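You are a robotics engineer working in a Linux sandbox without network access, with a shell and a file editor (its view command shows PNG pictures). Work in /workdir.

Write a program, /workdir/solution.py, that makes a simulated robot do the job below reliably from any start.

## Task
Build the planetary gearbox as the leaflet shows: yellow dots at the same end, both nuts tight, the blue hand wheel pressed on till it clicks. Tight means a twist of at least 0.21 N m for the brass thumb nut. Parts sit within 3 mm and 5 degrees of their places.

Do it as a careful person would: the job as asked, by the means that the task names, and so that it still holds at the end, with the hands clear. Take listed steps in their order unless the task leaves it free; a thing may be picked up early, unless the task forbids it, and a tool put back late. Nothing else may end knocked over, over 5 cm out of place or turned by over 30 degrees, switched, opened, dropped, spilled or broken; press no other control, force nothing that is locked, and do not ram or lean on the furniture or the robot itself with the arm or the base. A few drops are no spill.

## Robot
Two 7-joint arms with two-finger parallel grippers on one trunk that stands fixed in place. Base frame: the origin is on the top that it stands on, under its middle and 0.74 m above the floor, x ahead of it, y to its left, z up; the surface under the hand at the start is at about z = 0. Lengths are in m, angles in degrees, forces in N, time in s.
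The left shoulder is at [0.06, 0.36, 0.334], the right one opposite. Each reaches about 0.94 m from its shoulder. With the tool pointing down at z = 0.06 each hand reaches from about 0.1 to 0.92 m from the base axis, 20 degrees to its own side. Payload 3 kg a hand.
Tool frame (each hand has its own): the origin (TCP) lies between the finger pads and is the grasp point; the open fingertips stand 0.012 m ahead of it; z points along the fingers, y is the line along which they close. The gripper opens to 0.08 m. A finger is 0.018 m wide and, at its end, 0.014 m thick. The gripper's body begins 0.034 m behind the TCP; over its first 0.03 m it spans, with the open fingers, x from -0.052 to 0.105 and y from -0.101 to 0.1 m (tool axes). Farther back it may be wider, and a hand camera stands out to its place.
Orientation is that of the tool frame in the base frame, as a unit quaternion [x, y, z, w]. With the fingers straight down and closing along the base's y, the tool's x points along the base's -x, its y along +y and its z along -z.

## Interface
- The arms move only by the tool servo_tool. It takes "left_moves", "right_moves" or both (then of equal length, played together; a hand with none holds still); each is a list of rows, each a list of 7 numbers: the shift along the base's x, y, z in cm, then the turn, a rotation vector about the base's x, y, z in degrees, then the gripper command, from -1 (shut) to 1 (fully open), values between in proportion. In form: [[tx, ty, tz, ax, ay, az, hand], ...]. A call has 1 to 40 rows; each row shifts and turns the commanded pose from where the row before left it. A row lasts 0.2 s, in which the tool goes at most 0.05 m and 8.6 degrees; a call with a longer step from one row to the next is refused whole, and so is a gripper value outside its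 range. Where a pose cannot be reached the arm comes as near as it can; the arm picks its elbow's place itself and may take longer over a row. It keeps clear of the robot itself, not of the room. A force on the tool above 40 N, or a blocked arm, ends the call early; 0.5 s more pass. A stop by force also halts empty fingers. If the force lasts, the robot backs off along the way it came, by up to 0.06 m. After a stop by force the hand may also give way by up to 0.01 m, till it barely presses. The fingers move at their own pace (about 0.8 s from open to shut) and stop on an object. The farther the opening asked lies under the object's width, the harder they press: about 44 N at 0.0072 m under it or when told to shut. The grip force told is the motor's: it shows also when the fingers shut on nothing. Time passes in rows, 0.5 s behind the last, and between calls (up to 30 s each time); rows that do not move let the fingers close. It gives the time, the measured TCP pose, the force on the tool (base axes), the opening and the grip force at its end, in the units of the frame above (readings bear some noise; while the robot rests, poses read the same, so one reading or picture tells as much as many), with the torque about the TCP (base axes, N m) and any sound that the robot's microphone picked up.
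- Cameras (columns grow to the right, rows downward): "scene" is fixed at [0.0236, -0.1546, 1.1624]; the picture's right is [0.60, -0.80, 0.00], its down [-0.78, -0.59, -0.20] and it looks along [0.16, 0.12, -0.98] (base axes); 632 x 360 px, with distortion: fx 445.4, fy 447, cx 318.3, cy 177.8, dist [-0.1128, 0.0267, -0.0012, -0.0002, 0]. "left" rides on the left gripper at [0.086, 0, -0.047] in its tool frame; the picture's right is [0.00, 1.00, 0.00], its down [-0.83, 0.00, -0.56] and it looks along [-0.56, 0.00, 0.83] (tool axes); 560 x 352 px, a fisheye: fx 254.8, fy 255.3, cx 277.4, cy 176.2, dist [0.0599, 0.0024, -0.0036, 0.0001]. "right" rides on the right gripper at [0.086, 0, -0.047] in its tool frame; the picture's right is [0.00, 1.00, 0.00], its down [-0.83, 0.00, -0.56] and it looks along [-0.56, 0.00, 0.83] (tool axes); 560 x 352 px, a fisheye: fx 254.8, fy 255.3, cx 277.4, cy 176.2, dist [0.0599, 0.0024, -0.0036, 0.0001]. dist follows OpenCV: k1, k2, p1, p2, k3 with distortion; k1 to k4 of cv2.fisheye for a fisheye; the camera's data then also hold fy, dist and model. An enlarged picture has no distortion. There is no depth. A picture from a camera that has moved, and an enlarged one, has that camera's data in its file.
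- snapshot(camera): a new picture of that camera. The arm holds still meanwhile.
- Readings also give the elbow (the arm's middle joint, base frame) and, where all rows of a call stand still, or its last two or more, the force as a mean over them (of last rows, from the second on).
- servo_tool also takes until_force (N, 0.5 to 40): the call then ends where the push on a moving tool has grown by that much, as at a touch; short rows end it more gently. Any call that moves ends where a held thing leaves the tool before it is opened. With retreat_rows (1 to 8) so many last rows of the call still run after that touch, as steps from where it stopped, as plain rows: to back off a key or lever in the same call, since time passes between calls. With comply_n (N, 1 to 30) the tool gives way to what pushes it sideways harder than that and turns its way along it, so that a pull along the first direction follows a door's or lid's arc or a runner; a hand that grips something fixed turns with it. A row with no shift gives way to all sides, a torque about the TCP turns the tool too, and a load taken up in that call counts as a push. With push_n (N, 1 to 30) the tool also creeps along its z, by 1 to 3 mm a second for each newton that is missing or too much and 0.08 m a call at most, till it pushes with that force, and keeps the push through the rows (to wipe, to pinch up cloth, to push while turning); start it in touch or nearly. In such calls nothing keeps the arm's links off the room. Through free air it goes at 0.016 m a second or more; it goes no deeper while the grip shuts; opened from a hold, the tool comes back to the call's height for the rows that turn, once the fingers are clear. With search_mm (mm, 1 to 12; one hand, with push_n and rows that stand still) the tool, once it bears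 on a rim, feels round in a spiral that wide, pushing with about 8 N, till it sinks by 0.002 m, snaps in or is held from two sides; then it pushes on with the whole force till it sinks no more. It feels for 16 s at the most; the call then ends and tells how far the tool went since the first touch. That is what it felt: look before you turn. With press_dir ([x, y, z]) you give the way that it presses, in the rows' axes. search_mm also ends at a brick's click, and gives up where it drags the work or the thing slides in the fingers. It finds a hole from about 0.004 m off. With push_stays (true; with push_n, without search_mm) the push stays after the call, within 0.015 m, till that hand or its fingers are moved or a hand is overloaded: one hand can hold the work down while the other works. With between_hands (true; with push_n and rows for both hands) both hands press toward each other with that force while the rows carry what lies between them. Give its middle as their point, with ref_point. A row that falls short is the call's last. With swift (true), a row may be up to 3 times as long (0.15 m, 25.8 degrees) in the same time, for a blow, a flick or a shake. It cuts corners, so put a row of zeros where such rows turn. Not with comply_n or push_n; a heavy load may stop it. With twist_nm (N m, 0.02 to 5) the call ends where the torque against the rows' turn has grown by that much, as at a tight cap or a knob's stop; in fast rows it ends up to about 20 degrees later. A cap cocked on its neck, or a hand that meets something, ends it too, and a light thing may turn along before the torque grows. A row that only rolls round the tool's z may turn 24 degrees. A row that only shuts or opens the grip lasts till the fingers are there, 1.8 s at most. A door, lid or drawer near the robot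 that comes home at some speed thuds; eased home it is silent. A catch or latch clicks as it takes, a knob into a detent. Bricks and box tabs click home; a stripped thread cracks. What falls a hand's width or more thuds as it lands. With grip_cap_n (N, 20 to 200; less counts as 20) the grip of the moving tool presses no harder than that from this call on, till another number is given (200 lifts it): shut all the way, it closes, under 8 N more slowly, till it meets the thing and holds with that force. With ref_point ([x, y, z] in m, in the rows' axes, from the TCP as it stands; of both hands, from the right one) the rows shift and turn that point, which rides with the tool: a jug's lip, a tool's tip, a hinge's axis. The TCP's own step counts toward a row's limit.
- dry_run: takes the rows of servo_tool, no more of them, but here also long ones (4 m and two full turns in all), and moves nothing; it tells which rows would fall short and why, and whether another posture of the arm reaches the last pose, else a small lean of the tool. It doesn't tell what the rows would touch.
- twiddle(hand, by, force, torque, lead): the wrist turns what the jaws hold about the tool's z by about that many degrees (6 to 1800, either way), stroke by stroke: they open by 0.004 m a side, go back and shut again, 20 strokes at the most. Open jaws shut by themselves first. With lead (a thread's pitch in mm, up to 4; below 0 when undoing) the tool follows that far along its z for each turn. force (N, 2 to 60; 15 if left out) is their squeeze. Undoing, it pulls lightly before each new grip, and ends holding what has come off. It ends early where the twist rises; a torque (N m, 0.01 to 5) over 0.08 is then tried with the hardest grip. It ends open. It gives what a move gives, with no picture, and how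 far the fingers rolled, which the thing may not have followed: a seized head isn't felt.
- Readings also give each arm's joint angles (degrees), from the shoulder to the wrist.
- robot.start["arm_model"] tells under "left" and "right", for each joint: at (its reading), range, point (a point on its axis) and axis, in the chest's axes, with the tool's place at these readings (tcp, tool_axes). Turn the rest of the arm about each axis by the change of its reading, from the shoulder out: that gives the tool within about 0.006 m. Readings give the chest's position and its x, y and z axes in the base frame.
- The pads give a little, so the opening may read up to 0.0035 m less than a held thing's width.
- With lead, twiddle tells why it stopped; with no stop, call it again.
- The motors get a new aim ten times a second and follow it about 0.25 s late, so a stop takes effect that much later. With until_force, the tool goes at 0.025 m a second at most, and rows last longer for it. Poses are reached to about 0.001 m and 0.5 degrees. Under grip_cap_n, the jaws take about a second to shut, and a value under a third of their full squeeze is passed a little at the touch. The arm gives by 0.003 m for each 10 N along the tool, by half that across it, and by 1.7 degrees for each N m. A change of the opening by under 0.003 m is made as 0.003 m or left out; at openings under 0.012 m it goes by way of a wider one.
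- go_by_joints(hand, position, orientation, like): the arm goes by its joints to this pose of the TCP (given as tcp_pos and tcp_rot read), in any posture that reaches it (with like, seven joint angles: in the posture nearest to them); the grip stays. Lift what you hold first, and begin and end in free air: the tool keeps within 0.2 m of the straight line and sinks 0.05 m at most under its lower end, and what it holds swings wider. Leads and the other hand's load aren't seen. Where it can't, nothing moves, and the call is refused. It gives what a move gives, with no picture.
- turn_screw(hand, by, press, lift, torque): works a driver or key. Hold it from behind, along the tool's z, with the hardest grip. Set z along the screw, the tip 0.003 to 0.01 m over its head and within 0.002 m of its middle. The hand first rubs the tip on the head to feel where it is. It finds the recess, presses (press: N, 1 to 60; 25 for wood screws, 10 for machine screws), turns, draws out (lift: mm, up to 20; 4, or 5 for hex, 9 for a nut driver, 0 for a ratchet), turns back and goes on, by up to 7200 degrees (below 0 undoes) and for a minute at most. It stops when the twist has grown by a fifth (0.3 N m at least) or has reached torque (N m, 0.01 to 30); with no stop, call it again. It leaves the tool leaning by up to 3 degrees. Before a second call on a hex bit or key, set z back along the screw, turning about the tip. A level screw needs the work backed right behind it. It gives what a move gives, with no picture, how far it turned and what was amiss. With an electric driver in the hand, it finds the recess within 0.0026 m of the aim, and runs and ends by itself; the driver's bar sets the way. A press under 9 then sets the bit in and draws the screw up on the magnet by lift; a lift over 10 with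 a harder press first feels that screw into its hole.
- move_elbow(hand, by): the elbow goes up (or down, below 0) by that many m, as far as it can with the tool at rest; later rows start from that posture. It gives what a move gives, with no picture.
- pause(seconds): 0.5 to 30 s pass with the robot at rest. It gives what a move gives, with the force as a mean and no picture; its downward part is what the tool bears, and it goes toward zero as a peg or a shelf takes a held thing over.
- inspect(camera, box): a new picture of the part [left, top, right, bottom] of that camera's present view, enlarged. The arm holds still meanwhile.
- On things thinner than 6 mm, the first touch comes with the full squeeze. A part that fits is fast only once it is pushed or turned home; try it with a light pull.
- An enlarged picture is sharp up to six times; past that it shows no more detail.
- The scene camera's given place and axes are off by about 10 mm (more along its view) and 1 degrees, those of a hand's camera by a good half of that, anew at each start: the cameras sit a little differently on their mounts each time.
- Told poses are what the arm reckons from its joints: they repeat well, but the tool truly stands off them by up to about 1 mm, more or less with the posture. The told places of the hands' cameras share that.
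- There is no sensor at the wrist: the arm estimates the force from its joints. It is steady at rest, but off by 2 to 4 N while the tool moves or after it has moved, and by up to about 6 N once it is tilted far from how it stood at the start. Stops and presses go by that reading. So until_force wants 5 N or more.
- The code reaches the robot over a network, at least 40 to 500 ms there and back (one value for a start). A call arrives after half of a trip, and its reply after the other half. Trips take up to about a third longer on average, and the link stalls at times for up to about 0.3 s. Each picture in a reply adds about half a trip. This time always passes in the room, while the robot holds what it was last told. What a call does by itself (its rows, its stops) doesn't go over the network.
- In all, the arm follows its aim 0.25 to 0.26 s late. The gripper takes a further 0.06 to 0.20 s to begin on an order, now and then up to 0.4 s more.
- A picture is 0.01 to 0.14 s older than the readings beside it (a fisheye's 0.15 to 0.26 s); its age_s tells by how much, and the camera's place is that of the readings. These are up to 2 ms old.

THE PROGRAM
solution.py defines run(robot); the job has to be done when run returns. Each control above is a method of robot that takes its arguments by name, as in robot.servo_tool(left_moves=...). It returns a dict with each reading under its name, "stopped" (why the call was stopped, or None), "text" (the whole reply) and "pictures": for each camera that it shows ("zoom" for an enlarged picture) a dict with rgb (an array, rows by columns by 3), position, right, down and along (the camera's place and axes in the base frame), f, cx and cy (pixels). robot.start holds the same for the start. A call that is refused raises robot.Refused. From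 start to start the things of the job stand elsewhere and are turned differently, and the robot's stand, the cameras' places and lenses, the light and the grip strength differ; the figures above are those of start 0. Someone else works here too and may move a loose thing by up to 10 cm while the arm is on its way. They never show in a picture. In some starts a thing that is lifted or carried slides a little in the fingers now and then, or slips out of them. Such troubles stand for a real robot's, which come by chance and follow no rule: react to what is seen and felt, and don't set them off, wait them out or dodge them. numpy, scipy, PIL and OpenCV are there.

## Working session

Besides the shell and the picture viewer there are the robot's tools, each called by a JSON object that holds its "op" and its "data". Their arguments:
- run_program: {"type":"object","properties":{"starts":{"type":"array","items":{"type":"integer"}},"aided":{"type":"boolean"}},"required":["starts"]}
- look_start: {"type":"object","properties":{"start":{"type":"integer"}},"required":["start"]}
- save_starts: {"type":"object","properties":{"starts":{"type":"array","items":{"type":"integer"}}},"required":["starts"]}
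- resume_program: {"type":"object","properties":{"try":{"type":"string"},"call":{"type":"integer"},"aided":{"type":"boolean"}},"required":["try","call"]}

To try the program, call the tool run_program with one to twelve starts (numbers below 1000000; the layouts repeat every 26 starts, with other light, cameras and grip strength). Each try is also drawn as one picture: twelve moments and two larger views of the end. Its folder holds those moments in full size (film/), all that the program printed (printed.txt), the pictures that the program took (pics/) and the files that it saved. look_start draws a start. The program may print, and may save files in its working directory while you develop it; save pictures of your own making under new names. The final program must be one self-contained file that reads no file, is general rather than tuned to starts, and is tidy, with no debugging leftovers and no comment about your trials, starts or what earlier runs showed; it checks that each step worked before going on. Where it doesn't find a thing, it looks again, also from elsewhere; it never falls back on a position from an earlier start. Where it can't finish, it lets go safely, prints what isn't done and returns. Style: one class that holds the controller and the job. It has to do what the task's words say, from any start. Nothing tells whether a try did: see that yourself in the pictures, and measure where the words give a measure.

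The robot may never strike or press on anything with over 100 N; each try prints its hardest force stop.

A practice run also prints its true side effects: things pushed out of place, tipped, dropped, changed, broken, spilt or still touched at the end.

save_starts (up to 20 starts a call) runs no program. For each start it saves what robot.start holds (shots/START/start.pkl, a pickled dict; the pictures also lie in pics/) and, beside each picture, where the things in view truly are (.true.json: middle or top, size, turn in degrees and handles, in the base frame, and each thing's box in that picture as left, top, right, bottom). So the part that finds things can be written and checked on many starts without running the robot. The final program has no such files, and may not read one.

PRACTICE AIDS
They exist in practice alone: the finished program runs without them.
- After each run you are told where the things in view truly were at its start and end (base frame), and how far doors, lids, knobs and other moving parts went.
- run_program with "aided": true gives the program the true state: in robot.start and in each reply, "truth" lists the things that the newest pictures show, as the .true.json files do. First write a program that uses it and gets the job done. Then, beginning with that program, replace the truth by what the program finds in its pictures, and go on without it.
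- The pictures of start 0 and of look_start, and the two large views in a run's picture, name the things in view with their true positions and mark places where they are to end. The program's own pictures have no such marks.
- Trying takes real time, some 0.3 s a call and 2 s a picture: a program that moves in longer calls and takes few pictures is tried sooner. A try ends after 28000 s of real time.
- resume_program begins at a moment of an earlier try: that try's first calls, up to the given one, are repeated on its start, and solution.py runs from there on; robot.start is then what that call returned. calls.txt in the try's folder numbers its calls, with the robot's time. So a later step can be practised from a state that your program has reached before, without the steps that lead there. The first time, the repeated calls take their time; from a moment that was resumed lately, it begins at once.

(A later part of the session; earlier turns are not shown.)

{"op": "run_program", "data": {"starts": [1008], "aided": true}}

```text
start 1008: the program ran to its end; ended at 107 s after 58 calls; force stops 0; side effects: none; picture: runs/062_start1008/film.png
truly, at the start (base frame, m): gearbox base middle [0.267, -0.083, 0.049], turned -95.0 degrees; sun gear middle [0.265, 0.078, 0.01], turned 97.0 degrees; planet gear middle [0.156, 0.029, 0.01], turned 19.0 degrees; planet gear middle [0.205, 0.186, 0.01], turned 54.0 degrees; planet gear middle [0.145, 0.253, 0.01], turned -32.0 degrees; planet gear middle [0.207, 0.123, 0.01], turned -157.0 degrees; planet gear middle [0.287, 0.206, 0.01], turned -153.0 degrees; planet gear middle [0.253, 0.289, 0.01], turned -144.0 degrees; lower ring gear middle [0.409, 0.21, 0.032], turned 18.0 degrees; upper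 ring gear middle [0.423, -0.36, 0.027], turned 86.0 degrees; pin bridge middle [0.445, -0.005, 0.013], turned -104.0 degrees; bearing bridge middle [0.448, -0.196, 0.004], turned -61.0 degrees; spacer sleeve middle [0.175, -0.247, 0.013], turned -92.0 degrees; spacer sleeve middle [0.201, -0.449, 0.013], turned 120.0 degrees; spacer sleeve middle [0.278, -0.241, 0.013], turned -174.0 degrees; spacer sleeve middle [0.299, -0.282, 0.013], turned -129.0 degrees
truly, at the end (base frame, m): gearbox base middle [0.267, -0.083, 0.049], turned -95.0 degrees; sun gear middle [0.265, 0.078, 0.01], turned 97.0 degrees; planet gear middle [0.156, 0.029, 0.01], turned 19.0 degrees; planet gear middle [0.205, 0.186, 0.01], turned 54.0 degrees; planet gear middle [0.145, 0.253, 0.01], turned -32.0 degrees; planet gear middle [0.207, 0.123, 0.01], turned -157.0 degrees; planet gear middle [0.287, 0.206, 0.01], turned -153.0 degrees; planet gear middle [0.253, 0.289, 0.01], turned -144.0 degrees; lower ring gear middle [0.409, 0.21, 0.032], turned 18.0 degrees; upper ring gear middle [0.423, -0.36, 0.027], turned 86.0 degrees; pin bridge middle [0.445, -0.005, 0.013], turned -104.0 degrees; bearing bridge middle [0.448, -0.196, 0.004], turned -61.0 degrees; spacer sleeve middle [0.175, -0.247, 0.013], turned -92.0 degrees; spacer sleeve middle [0.201, -0.449, 0.013], turned 120.0 degrees; spacer sleeve middle [0.278, -0.241, 0.013], turned -174.0 degrees; spacer sleeve middle [0.299, -0.282, 0.013], turned -129.0 degrees
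```

```bash
cd /workdir; ls; wc -l src/*.py
```

```text
dev
pics
runs
shots
solution.py
src
src_bak_038
src_bak_048
src_bak_056
src_bak_059
src_bak_060
start0
   336 src/a_head.py
   406 src/b_motion.py
   175 src/c_vision.py
   331 src/d_survey.py
   144 src/e_plan.py
   448 src/f_handle.py
   127 src/g_rescue.py
   101 src/h_job.py
  2068 total
```

```bash
cd /workdir; cat src/h_job.py
```

```text
    # ------------------------------------------------------------ the job

    def find_plan(self, parts, step):
        """A plan for one of some parts, or None; before giving up, it looks at the table round them again."""
        self.known_seats = {}
        plan = self.plan(parts, step)
        for part in 3 * parts:
            if plan is None:
                self.look_round(part)
                self.start_afresh()
                plan = self.plan(parts, step)
        return plan

    def fetch(self, step):
        """Takes up a part for a step, looking for one first if need be."""
        if self.look_for(step):
            return
        parts = sorted((part for part in self.loose if part.kind == step.kind), key=lambda part: apart(part.pose, self.base))
        if not parts:
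            raise Stuck(f'a {step.kind} was not found')
        plan = self.find_plan(parts, step)
        if plan is None:
            raise Stuck(f'no hand can get at a {step.kind}')
        self.note('PLAN', step.kind, plan.hand, plan.cost, plan.detour, plan.part.pose[:2, 3] * 1000, plan.joints.round())
        self.pick(plan)

    def put_aside(self, hand, step):
        """Sets the held part down in a handy place, or else where it came from."""
        arm = self.arms[hand]
        for attempt in range(6):
            if arm.load:
                self.set_down(hand, self.resting_place(hand, step) or arm.load.source)
        if arm.load:
            raise Stuck(f'a {step.kind} could not be set down')

    def make_room(self):
        """Moves the parts that the gearbox would hem in to a better place, while a hand still gets at them."""
        for part in [part for part in self.loose if not hasattr(part, 'checked')]:
            step = next(step for step in STEPS[::-1] if step.kind == part.kind)
            part.checked, self.foot_room = True, FOOT_ROOM[1]
            attempts = 6 if apart(part.pose, self.base) < 0.25 and self.hemmed_in(part) else 0
            self.start_afresh()
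            for attempt in range(attempts):
                plan = any(other is part for other in self.loose) and self.find_plan([part], step)
                self.note('HEMMED', part.kind, part.pose[:2, 3] * 1000, plan and plan.cost)
                if not plan:
                    break
                self.pick(plan)
                self.put_aside(plan.hand, step)

    def build(self, step):
        self.make_room()
        self.start_afresh()
        self.regrips = 0
        for attempt in range(24):
            hand = next((hand for hand in HANDS if self.arms[hand].load), None)
            if hand is None:
                self.fetch(step)
            elif self.place(hand, step):
                if step.kind == 'thumb nut':
                    self.fasten(step)
                self.fitted.append((step.kind, step.seat))
                print(f"{self.now['time_s']:.0f} s: a {step.kind} is on.")
                return
        raise Stuck(f'the {step.kind} would not go on')

    def survey(self):
        """Finds the base, measures both cameras on it, and finds the parts."""
        self.look_over_table()
        self.find_base()
        for hand in HANDS[::-1]:
            self.calibrate(hand)
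        self.find_parts()

    def withdraw(self):
        """Puts back what a hand still holds, and takes both hands clear."""
        for hand in HANDS:
            arm = self.arms[hand]
            self.start_afresh()
            if arm.load:
                self.rise(hand, OVER_POSTS + 0.03)
                self.set_down(hand, arm.load.source)
            if not arm.load and not arm.opening:
                self.let_go(hand, 0.08, self.tool(hand)[2, 3] + 0.05)
        for hand in HANDS:
            self.park(hand)

    def work(self):
        """Does the whole job, or tells what is left of it."""
        try:
            self.survey()
            for step in STEPS:
                self.build(step)
            print('The gearbox is built: both nuts are tight and the hand wheel has clicked.')
        except Exception as trouble:
            self.note('TROUBLE', __import__('traceback').format_exc())
            left = ', '.join(step.kind for step in STEPS[len(self.fitted):])
            print(f'Stopped, because {trouble}. Not done: {left}.')
        self.withdraw()
```

```bash
cd /workdir; cat src/f_handle.py
```

```text
    # ------------------------------------------------------------ taking and setting down

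    def set_opening(self, hand, opening):
        self.arms[hand].opening = opening
        self.servo(hand, self.still(hand, 1))

    def grips_part(self, hand, kind):
        width = self.now[hand + '_width'] / MM
        return width > 6 if PARTS[kind].fallen else -3.6 < width - PARTS[kind].grip[0] < 1

    def rise(self, hand, height):
        """Takes the tool straight up to a height."""
        arm = self.arms[hand]
        return self.move(hand, raised(arm.aim, max(height - arm.aim[2, 3], 0.0)), 0.1, rest=1)

    def push(self, hand, force, seconds):
        """Pushes straight down, giving way sideways."""
        rows = self.still(hand, int(np.clip(seconds / 0.2, 2, 35)))
        if not self.servo(hand, rows, push_n=force, press_dir=[0, 0, -1], comply_n=5):
            self.arms[hand].aim = raised(self.tool(hand), -GIVE * max(self.now[hand + '_force'][2], 0.0))

    def let_go(self, hand, opening, height):
        """Eases any push, opens the fingers and takes them straight up to a height."""
        arm, tool = self.arms[hand], self.tool(hand)
        eased = raised(arm.aim, max(tool[2, 3] - arm.aim[2, 3], 0.0))
        rows = self.rows(hand, eased) + self.still(hand, 1)
        arm.load, arm.opening = None, opening
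        self.servo(hand, rows + self.still(hand, 2))
        self.rise(hand, height)
        arm.aim = self.tool(hand)

    def look_closely(self, hand, part):
        """Measures a loose part from the hand over it, and tells whether it is there."""
        size = PARTS[part.kind]
        view = self.look(hand, middle_of(part), size.radius + 0.025)
        yaws = np.zeros(1) if self.is_round(part.kind) else np.arange(-8, 9, 2.0)
        blockers = [self.columns(without=part)]
        fit = self.search([view], part.kind, part.pose @ upright([0, 0, 0], yaws), 0.015, 0.6 * MM, blockers)
        there = fit.score > 0.3
        if not size.fallen:
            spread = (0.005, 0.005, 0.0003, 0.2, 0.2, 4 if len(yaws) > 1 else 0.01)
            fit = self.refine(view, part.kind, fit.pose, spread, blockers=blockers)
            there, fit.pose = fit.support > 0.4, on_table(fit.pose)
        self.note('close', part.kind, (fit.pose - part.pose)[:3, 3] * 1000, getattr(fit, 'support', None) or getattr(fit, 'score', 0))
        if there:
            part.pose = fit.pose
        return there

    def pick(self, plan):
        """Takes a part up from the table, if it is there and the hand gets at it."""
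        hand, part, arm = plan.hand, plan.part, self.arms[plan.hand]
        opening = self.wide_opening(part.kind)
        self.park(self.other(hand))
        if not self.travel(hand, plan.joints):
            return
        self.set_opening(hand, opening)
        if not self.look_closely(hand, part):
            self.forget(part)
            self.last_seen = [part.pose[:3, 3]]
            return
        tool = part.pose @ plan.grip
        gap = min(self.hand_gap(hand, tool[None], opening, self.columns(without=part)))
        if gap < 0.5 * MM or not self.can_reach(hand, tool):
            return
        if not self.move(hand, raised(tool, 0.03), 0.1):
            self.move(hand, tool, 0.025, until_force=9)
        self.note('at grip', (self.tool(hand) - tool)[:3, 3] * 1000)
        if length((self.tool(hand) - tool)[:3, 3]) > 2 * MM:
            self.refused.append((hand, plan.joints))
            self.rise(hand, tool[2, 3] + OVER_TABLE)
            return
        self.set_opening(hand, 0.0)
        self.note('gripped', self.now[hand + '_width'] * 1000, self.now[hand + '_grasp_force'], self.now[hand + '_force'])
        if not self.grips_part(hand, part.kind):
            self.let_go(hand, opening, tool[2, 3] + OVER_TABLE)
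            return
        held = inverse(self.tool(hand)) @ part.pose
        held[1, 3] = 0
        arm.load = SimpleNamespace(kind=part.kind, pose=held, detour=plan.detour, slid=False, lost=False, station=None,
                                   source=SimpleNamespace(joints=plan.joints, tool=tool, part=part))
        self.forget(part)
        self.rise(hand, tool[2, 3] + OVER_TABLE)

    def still_holds(self, hand):
        """Whether the part is still in the fingers; if not, the hand opens."""
        arm = self.arms[hand]
        if self.grips_part(hand, arm.load.kind):
            return True
        self.note('LOST', self.now[hand + '_width'])
        print(f'The {arm.load.kind} slipped out of the fingers.')
        self.dropped = arm.load.lost = True
        self.last_seen = list(np.linspace(self.tool(hand)[:3, 3] * [1, 1, 0], arm.load.source.part.pose[:3, 3], 3))
        self.let_go(hand, self.wide_opening(arm.load.kind), 0.14)
        return False

    def measure_load(self, hand):
        """Measures how the part sits in the fingers, and tells whether it is still about where it was gripped."""
        load = self.arms[hand].load
        held, size = self.tool(hand) @ load.pose, PARTS[load.kind]
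        view = self.look(hand, held[:3, 3] + [0, 0, size.height / 2], size.radius + 0.012)
        yaws = np.zeros(1) if self.is_round(load.kind) else np.arange(-12, 13.0)
        guesses, pads, fits = [raised(held, -drop * MM) for drop in (0, 1.5, 3, 6)], frame([0, 0, 6 * MM]), []
        if size.radius > LARGE:
            guesses += list(self.tool(hand) @ pads @ frame(rotation=turn('y', [-8, -4, 4, 8])) @ inverse(pads) @ load.pose)
        for guess in guesses:
            pose = self.search([view], load.kind, guess @ upright([0, 0, 0], yaws), 0.004, 0.4 * MM).pose
            spread = (0.002, 0.002, 0.001 if fits else 0.0005, 1, 1, 5 if len(yaws) > 1 else 0.01)
            fits.append(self.refine(view, load.kind, pose, spread, prior=guess))
            self.note('in hand', len(fits) - 1, difference(held, fits[-1].pose) * [1000, 1000, 1000, 57, 57, 57], fits[-1].support)
            if size.radius < LARGE and fits[0].support > 0.55 and apart(fits[0].pose, held) < 1.1 * MM:
                break
        best = max(fits, key=lambda fit: fit.support + 0.04 * ((fit is fits[0]) - min(apart(fit.pose, held) / MM, 2) ** 2))
        load.pose = inverse(view.tool) @ best.pose
        return best.support > 0.55 and length((best.pose - held)[:3, 3]) < 2 * MM and tilt_of(inverse(held) @ best.pose) < 2.5

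    def set_down(self, hand, down):
        """Sets the held part on the table at a station."""
        load = self.arms[hand].load
        if not self.travel(hand, down.joints) or not self.still_holds(hand):
            return
        if not self.can_reach(hand, down.tool):
            return
        self.move(hand, raised(down.tool, 0.025), 0.1)
        self.move(hand, raised(down.tool, -0.003), 0.01, until_force=6)
        if self.still_holds(hand):
            self.loose.append(down.part)
            self.let_go(hand, self.wide_opening(load.kind), down.tool[2, 3] + OVER_TABLE)

    # ------------------------------------------------------------ building

    def measure_base(self, hand):
        """Measures the base from the hand over it, and tells whether it is where it was."""
        load = self.arms[hand].load
        view = self.look(hand, self.base[:3, 3] + [0, 0, 0.012], 0.13)
        blockers = [self.columns_of(kind, self.base @ seat) for kind, seat in self.fitted]
        if load:
            blockers.append(self.columns_of(load.kind, view.tool @ load.pose))
        fit = self.refine(view, 'base', self.base, (0.002, 0.002, 0.0005, 0.15, 0.15, 1), blockers=blockers, width=2.5 * MM)
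        if fit.support < 0.75:
            guesses = self.base @ upright([0, 0, 0], np.arange(-6, 7.0))
            pose = self.search([view], 'base', guesses, 0.015, 1 * MM, blockers).pose
            moved = self.refine(view, 'base', pose, (0.003, 0.003, 0.0005, 0.15, 0.15, 2), blockers=blockers, width=2 * MM)
            fit = moved if moved.support > fit.support + 0.1 else fit
        self.note('base', difference(self.base, fit.pose) * [1000, 1000, 1000, 57, 57, 57], fit.support)
        if fit.support > 0.5:
            self.base = on_table(fit.pose)
        return fit.support > 0.5

    def meshing_turn(self, hand):
        """The least turn on the base that brings the gaps of the held ring gear over the teeth of its planets."""
        load, angles = self.arms[hand].load, np.arange(0, 360, 2.0)
        view = self.look(hand, carry(self.tool(hand) @ load.pose, np.array([[0, 0, 0.024]]))[0], 0.06)
        ring = view.tool @ load.pose
        spokes = self.search([view], 'spokes', ring @ upright([0, 0, 0], np.arange(0, 120, 0.5)), 0, 0.4 * MM).pose
        teeth = carry(self.base @ [seat for _, seat in self.fitted[-3:]], (14.6 * heading(angles) + [0, 0, 5]) * MM)
        view = self.look(hand, teeth.mean((0, 1)), 0.06)
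        red, green, blue = cv2.split(self.sample(view.rgb, self.project(view, teeth)))
        orange = np.maximum(red - green, 0) / (red + green + blue + 40)
        phase = np.angle((orange * np.exp(1j * PLANET_TEETH * np.radians(angles))).sum(), deg=True)
        self.note('mesh', phase, yaw_of(inverse(ring) @ spokes), np.angle((orange * np.exp(1j * PLANET_TEETH * np.radians(angles))).sum(1), deg=True))
        return ((phase - RING_TEETH * yaw_of(inverse(ring) @ spokes) + 180) % 360 - 180) / RING_TEETH

    def first_free(self, hand, poses, kind):
        """The number of the first pose at which a hand that holds a part has room, or else of the last."""
        free = np.minimum(*self.hand_gap(hand, poses, self.slack_opening(kind), self.columns())) > 1 * MM
        return np.argmax(free) if free.any() else len(poses) - 1

    def line_up(self, hand, step):
        """Brings the held part just over its place; gives its station there, or None."""
        load = self.arms[hand].load
        if load.slid:
            load.slid = False
            return self.set_down(hand, load.source)
        stations = {} if load.detour else self.seat_stations(hand, step, self.holds(load))
        if not stations:
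            down = self.resting_place(hand, step)
            if down is None:
                raise Stuck(f'there is no way to take the {load.kind} to its place')
            self.set_down(hand, down)
            return None
        station = load.station = min(stations.values(), key=lambda station: station.cost)
        self.note('station', station.cost, station.stop * 1000, station.joints.round())
        load.pose = inverse(station.tool) @ self.base @ step.seat
        if not self.travel(hand, station.joints) or self.servo(hand, self.still(hand, 1)) or not self.still_holds(hand):
            return None
        before = self.base
        if not self.measure_load(hand) and self.regrips < 3:
            self.regrips += 1
            load.pose, load.slid = inverse(load.source.tool) @ load.source.part.pose, True
            return None
        if not self.measure_base(hand):
            self.find_base([self.base[:3, 3]])
            return None
        turns = np.zeros(1)
        if 'ring gear' in step.kind:
            least = self.meshing_turn(hand)
            turns = np.array([least, least - np.sign(least) * 360 / RING_TEETH, least / 2, 0])
        tools = self.base @ step.seat @ upright([0, 0, 0], turns) @ inverse(load.pose)
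        station.tool = tools[self.first_free(hand, tools, step.kind)]
        self.note('turns', turns, self.first_free(hand, tools, step.kind))
        if apart(before, self.base) > 3 * MM or not self.can_reach(hand, raised(station.tool, station.stop)):
            return None
        hover = self.tool(hand)[2, 3]
        if self.move(hand, raised(station.tool, step.entry + 0.004), 0.08, rest=2) and self.grips_part(hand, load.kind):
            self.refused.append((hand, station.joints))
            self.rise(hand, hover)
            return None
        return station

    def height_over(self, hand, station):
        return (self.tool(hand) - station.tool)[2, 3]

    def report(self, hand, station, name):
        self.note(name, np.r_[(self.tool(hand) - station.tool)[:3, 3] * 1000, difference(station.tool, self.tool(hand))[3:] * 57.3],
                  self.now[hand + '_force'], self.now[hand + '_wrist_torque'], self.now[hand + '_width'] * 1000)

    def sink(self, hand, step, station, end):
        """Takes a part down till it is under a height over its seat, or sinks no more.

        It is guided onto its pin in a firm stroke of set length, and then pushed lightly.
        """
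        arm, before = self.arms[hand], np.inf
        while end < self.height_over(hand, station) < before - 1.5 * MM and self.grips_part(hand, step.kind):
            before = self.height_over(hand, station)
            if before > step.entry - 4 * MM:
                self.move(hand, raised(arm.aim, step.entry - 7 * MM - before), 0.007, rest=1, until_force=12, comply_n=5)
                arm.aim = self.tool(hand)
            elif station.stop:
                self.move(hand, raised(arm.aim, station.stop - before), 0.015, until_force=15, comply_n=5)
                arm.aim = self.tool(hand)
            else:
                self.push(hand, 6, (before - end) / 0.01 + 1.0)
            self.report(hand, station, 'down')

    def lower(self, hand, step, station):
        """Lets a part down over its pin or posts, and tells whether it went as far as it goes freely.

        A part that stays on top is lifted and set down a little aside. Where a planet meets the
        teeth of its sun, it is lifted off them and turned by a share of a tooth.
        """
        end = station.stop + FREE_END.get(step.kind, 1.3 * MM)
        shares = [0.35, -0.35, 0.18, -0.18, 0.5, -0.5, 0] if step.kind == 'planet gear' else [0]
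        for attempt in range(6):
            self.sink(hand, step, station, end)
            height = self.height_over(hand, station)
            if height <= end or not self.grips_part(hand, step.kind):
                return self.grips_part(hand, step.kind)
            on_top = height > step.entry - 4 * MM
            if PARTS[step.kind].radius > LARGE and not on_top:
                if self.is_round(step.kind) or self.level(hand, step) or attempt > 2:
                    break
            self.move(hand, raised(self.tool(hand), 3 * MM), rest=1)
            if on_top:
                aside = bool(attempt) * (1.3 if self.is_round(step.kind) else 0.8) * MM * heading(144 * attempt)
                self.move(hand, raised(shifted(station.tool, aside), step.entry + 3 * MM), rest=2)
                self.note('aside', attempt)
                continue
            poses = swung(frame(self.tool(hand)[:3, 3], station.tool[:3, :3]), np.array(shares) * 360 / PLANET_TEETH)
            k = self.first_free(hand, poses, step.kind)
            self.move(hand, poses[k], rest=1)
            shares.append(shares.pop(k))
            self.note('turned', shares[-1])
        return False

    def swing(self, hand):
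        """The least and the greatest turn about the upright that the hand round a nut has room for."""
        ends, roll = [], self.arms[hand].limits[6]
        for way in (-1, 1):
            angles, joints, end = way * np.arange(4, 250, 4), self.joints(hand), 0
            poses = swung(self.link_poses(hand, joints)[0, 7], angles, self.arms[hand].pivot)
            gaps = np.minimum(*self.hand_gap(hand, poses, self.slack_opening('thumb nut'), self.columns()))
            for angle, pose, gap in zip(angles, poses, gaps):
                joints = self.follow(hand, joints, pose)
                if (gap < 2 * MM or self.limit_room(hand, joints) < 1 or not roll[0] + 15 < joints[6] < roll[1] - 15
                        or self.agility(hand, joints)[0] < 0.035 or self.arm_gap(hand, joints)[0] < 0.006):
                    break
                end = angle
            ends.append(end)
        spare = max(ends[1] - ends[0] - 264, 0) / 2
        return ends[0] + spare, ends[1] - spare

    def turning(self, hand, pose, angle, pace=23.9):
        """Rows that turn the tool from a pose round a nut; those of a plain roll may be long."""
        arm, rolls = self.arms[hand], pose[2, 2] < -0.999
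        count = max(int(np.ceil(abs(angle) / (pace if rolls else min(pace, 8)))), 1)
        axis = -pose[:3, 2] if rolls else np.array([0, 0, 1.0])
        shifts = np.diff(swung(pose, np.linspace(0, angle, count + 1), arm.pivot)[:, :3, 3], axis=0) * (not rolls)
        return [[*(100 * shift).tolist(), *(axis * angle / count).tolist(), arm.opening / 0.04 - 1] for shift in shifts]

    def tighten(self, hand, room):
        """Turns the gripped nut on in short, slow steps, lets it go, and gives the greatest twist that it took.

        The wrist's reading drifts, so the twist is counted from what it reads once the fingers are open.
        """
        arm, readings = self.arms[hand], []
        for _ in range(4):
            self.servo(hand, self.turning(hand, arm.aim, -min(room, 64) / 4, 4))
            readings.append(self.now[hand + '_wrist_torque'][2])
        holds, arm.opening = self.grips_part(hand, 'thumb nut'), self.slack_opening('thumb nut')
        self.servo(hand, self.still(hand, 3))
        self.note('  twist', np.array(readings) - self.now[hand + '_wrist_torque'][2], self.now[hand + '_wrist_torque'][2])
        return holds * (max(readings) - self.now[hand + '_wrist_torque'][2])

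    def screw_down(self, hand, station):
        """Runs a nut down its thread stroke by stroke, and tells whether it took the twist twice running."""
        arm, (low, high) = self.arms[hand], self.swing(hand)
        start, turned, resists, twists = frame(self.tool(hand)[:3, 3], station.tool[:3, :3]), 0.0, False, [0.0]
        needed = 360 * np.clip(self.height_over(hand, station), 0, THREAD) / PITCH
        self.note('swing', low, high, needed)

        def angle():
            return (yaw_of(self.tool(hand)) - yaw_of(start) - (low + high) / 2 + 180) % 360 - 180 + (low + high) / 2

        while turned < needed + 900 and high - low > 10 and self.grips_part(hand, 'thumb nut'):
            before = angle()
            if resists or turned > needed:
                twists.append(self.tighten(hand, before - low))
                resists = twists[-1] > 0.75 * TIGHT
            else:
                resists = self.servo(hand, self.turning(hand, arm.aim, low - before), twist_nm=0.25)
            turned += max(before - angle(), 5.0)
            if resists or turned < 300: self.report(hand, station, f'stroke {turned:.0f} {self.joints(hand).round()}')
            if min(twists[-2:]) > TIGHT and turned > needed:
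                print(f'The nut took twists of {twists[-2]:.2f} and {twists[-1]:.2f} N m.')
                return True
            lower = raised(swung(start, angle(), arm.pivot), -min(turned / 360 * PITCH, start[2, 3] - station.tool[2, 3]))
            arm.opening = self.slack_opening('thumb nut')
            rows = self.still(hand, 1) + self.rows(hand, lower) + self.turning(hand, lower, high - angle())
            rows += self.still(hand, 1)
            arm.opening = 0.0
            self.servo(hand, rows + self.still(hand, 1))
        return False

    def fasten(self, step):
        """Screws down a nut that sits on its post, till it is felt to be tight and seen to be home."""
        self.start_afresh()
        height = THREAD
        for attempt in range(8):
            station = self.screwing_station(step)
            hand = station.hand
            self.note('screwing', hand, station.cost, station.joints.round())
            self.park(self.other(hand))
            if not self.travel(hand, station.joints):
                continue
            self.set_opening(hand, self.slack_opening(step.kind))
            if not self.measure_base(hand):
                self.find_base([self.base[:3, 3]])
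                continue
            station.tool, self.arms[hand].pivot = self.base @ step.seat @ station.grip, inverse(station.grip)[:3, 3]
            if not self.can_reach(hand, station.tool):
                continue
            self.take_again(hand, station, height)
            self.push(hand, 5, 0.6)
            self.report(hand, station, 'on nut')
            tight = self.screw_down(hand, station)
            self.let_go(hand, self.slack_opening(step.kind), station.tool[2, 3] - step.seat[2, 3] + OVER_POSTS)
            seen = self.seen_over_seat(hand, step)
            if tight and (seen is None or seen < 4 * MM):
                return
            height = max(seen or 0.0, 0.0)
        raise Stuck('a nut does not come tight')

    def press_on(self, hand):
        """Presses the wheel onto its shaft, and tells whether it clicked."""
        for force in (25, 30):
            self.push(hand, force, 1.6)
            self.note('press', self.now[hand + '_force'], self.now.get('heard'))
            if any(sound in str(self.now.get('heard')) for sound in ('snap', 'click')):
                return True
        return False

    def pose_over_seat(self, hand, step):
        """How a picture shows a part to lie, on the axes of its seat; None where it shows none there."""
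        seat, size = self.base @ step.seat, PARTS[step.kind]
        view = self.look(hand, seat[:3, 3] + [0, 0, size.height / 2], size.radius + 0.03)
        blockers = [self.columns_of('base', self.base)[:6], self.columns()[self.columns()[:, 3] > 0.005]]
        spread = (0.0005, 0.0005, 0.002, 1, 1, 0.01 if self.is_round(step.kind) else 1)
        fit = self.refine(view, step.kind, seat, spread, blockers=blockers)
        for height in np.arange(3 * MM, step.entry, 3 * MM) if fit.support < 0.65 else ():
            guess = raised(seat, height)
            if not self.is_round(step.kind):
                drops, tilts = lattice([0, 1.5 * MM], np.arange(-13.5, 14, 1.5)).T
                guesses = guess @ frame(drops[:, None] * [0, 0, -1], turn('y', tilts))
                guess = self.search([view], step.kind, guesses, 1.5 * MM, 0.5 * MM, blockers).pose
            higher = self.refine(view, step.kind, guess, spread, blockers=blockers)
            fit = higher if higher.support > max(fit.support + 0.05, 0.6) else fit
        self.note('seated', difference(seat, fit.pose) * [1000, 1000, 1000, 57, 57, 57], fit.support)
        return inverse(seat) @ fit.pose if fit.support > 0.55 else None

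    def seen_over_seat(self, hand, step):
        """How high over its seat a picture shows a part, or None where it shows none."""
        pose = self.pose_over_seat(hand, step)
        return None if pose is None else pose[2, 3]

    def level(self, hand, step):
        """Turns a gripped bridge that hangs tilted on the posts about its higher hole, and tells whether it was tilted."""
        for attempt in range(3):
            pose, seat = self.pose_over_seat(hand, step), self.base @ step.seat
            if pose is None or tilt_of(pose) < 3:
                return attempt > 0
            top = carry(pose, np.c_[POSTS, [0, 0]] * MM)[:, 2].max()
            self.arms[hand].aim = self.tool(hand)
            self.move(hand, raised(seat, top) @ inverse(seat @ pose) @ self.tool(hand), 0.006, rest=1, comply_n=3)
            self.note('levelled', self.now[hand + '_force'], self.now[hand + '_wrist_torque'], self.now[hand + '_width'])
        return True

    def place(self, hand, step):
        """Puts the held part in its seat, or a nut onto its thread, and tells whether that is done."""
        load = self.arms[hand].load
        station = self.line_up(hand, step) if self.still_holds(hand) else None
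        if load.lost and load.station and apart(self.tool(hand), load.station.tool) < 0.03:
            station = load.station if self.travel(hand, load.station.joints) else None
        if station is None:
            return False
        self.report(hand, station, 'above')
        clear = station.tool[2, 3] - step.seat[2, 3] + OVER_POSTS
        for attempt in range(4):
            home = self.lower(hand, step, station)
            height, held = self.height_over(hand, station), self.grips_part(hand, step.kind)
            if held and not home and height > (step.entry if PARTS[step.kind].radius < LARGE else 6 * MM):
                self.rise(hand, clear)
                if self.grips_part(hand, step.kind):
                    self.arms[hand].load, load.slid, load.lost = load, True, False
                    return False
                held = False
            if home and step.kind == 'hand wheel':
                home = self.press_on(hand)
            self.let_go(hand, self.slack_opening(step.kind), clear)
            seen = self.seen_over_seat(hand, step)
            if seen is None and (home or not held):
                if not home:
                    self.dropped, self.last_seen = True, [self.base[:3, 3], *self.last_seen * load.lost]
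                return home
            seated = seen is not None and seen < 4 * MM + THREAD * (step.kind == 'thumb nut')
            if seated and (home or step.kind != 'hand wheel'):
                return True
            before = self.base
            self.measure_base(hand)
            station.tool = self.base @ inverse(before) @ station.tool
            self.take_again(hand, station, max(height if seen is None else seen, station.stop))
        raise Stuck(f'the {step.kind} does not go home')

    def take_again(self, hand, station, height):
        """Grips a part that hangs at some height over its seat, from over it."""
        self.move(hand, frame([*station.tool[:2, 3], self.tool(hand)[2, 3]], station.tool[:3, :3]))
        self.move(hand, raised(station.tool, height), 0.025, until_force=9)
        self.set_opening(hand, 0.0)
```

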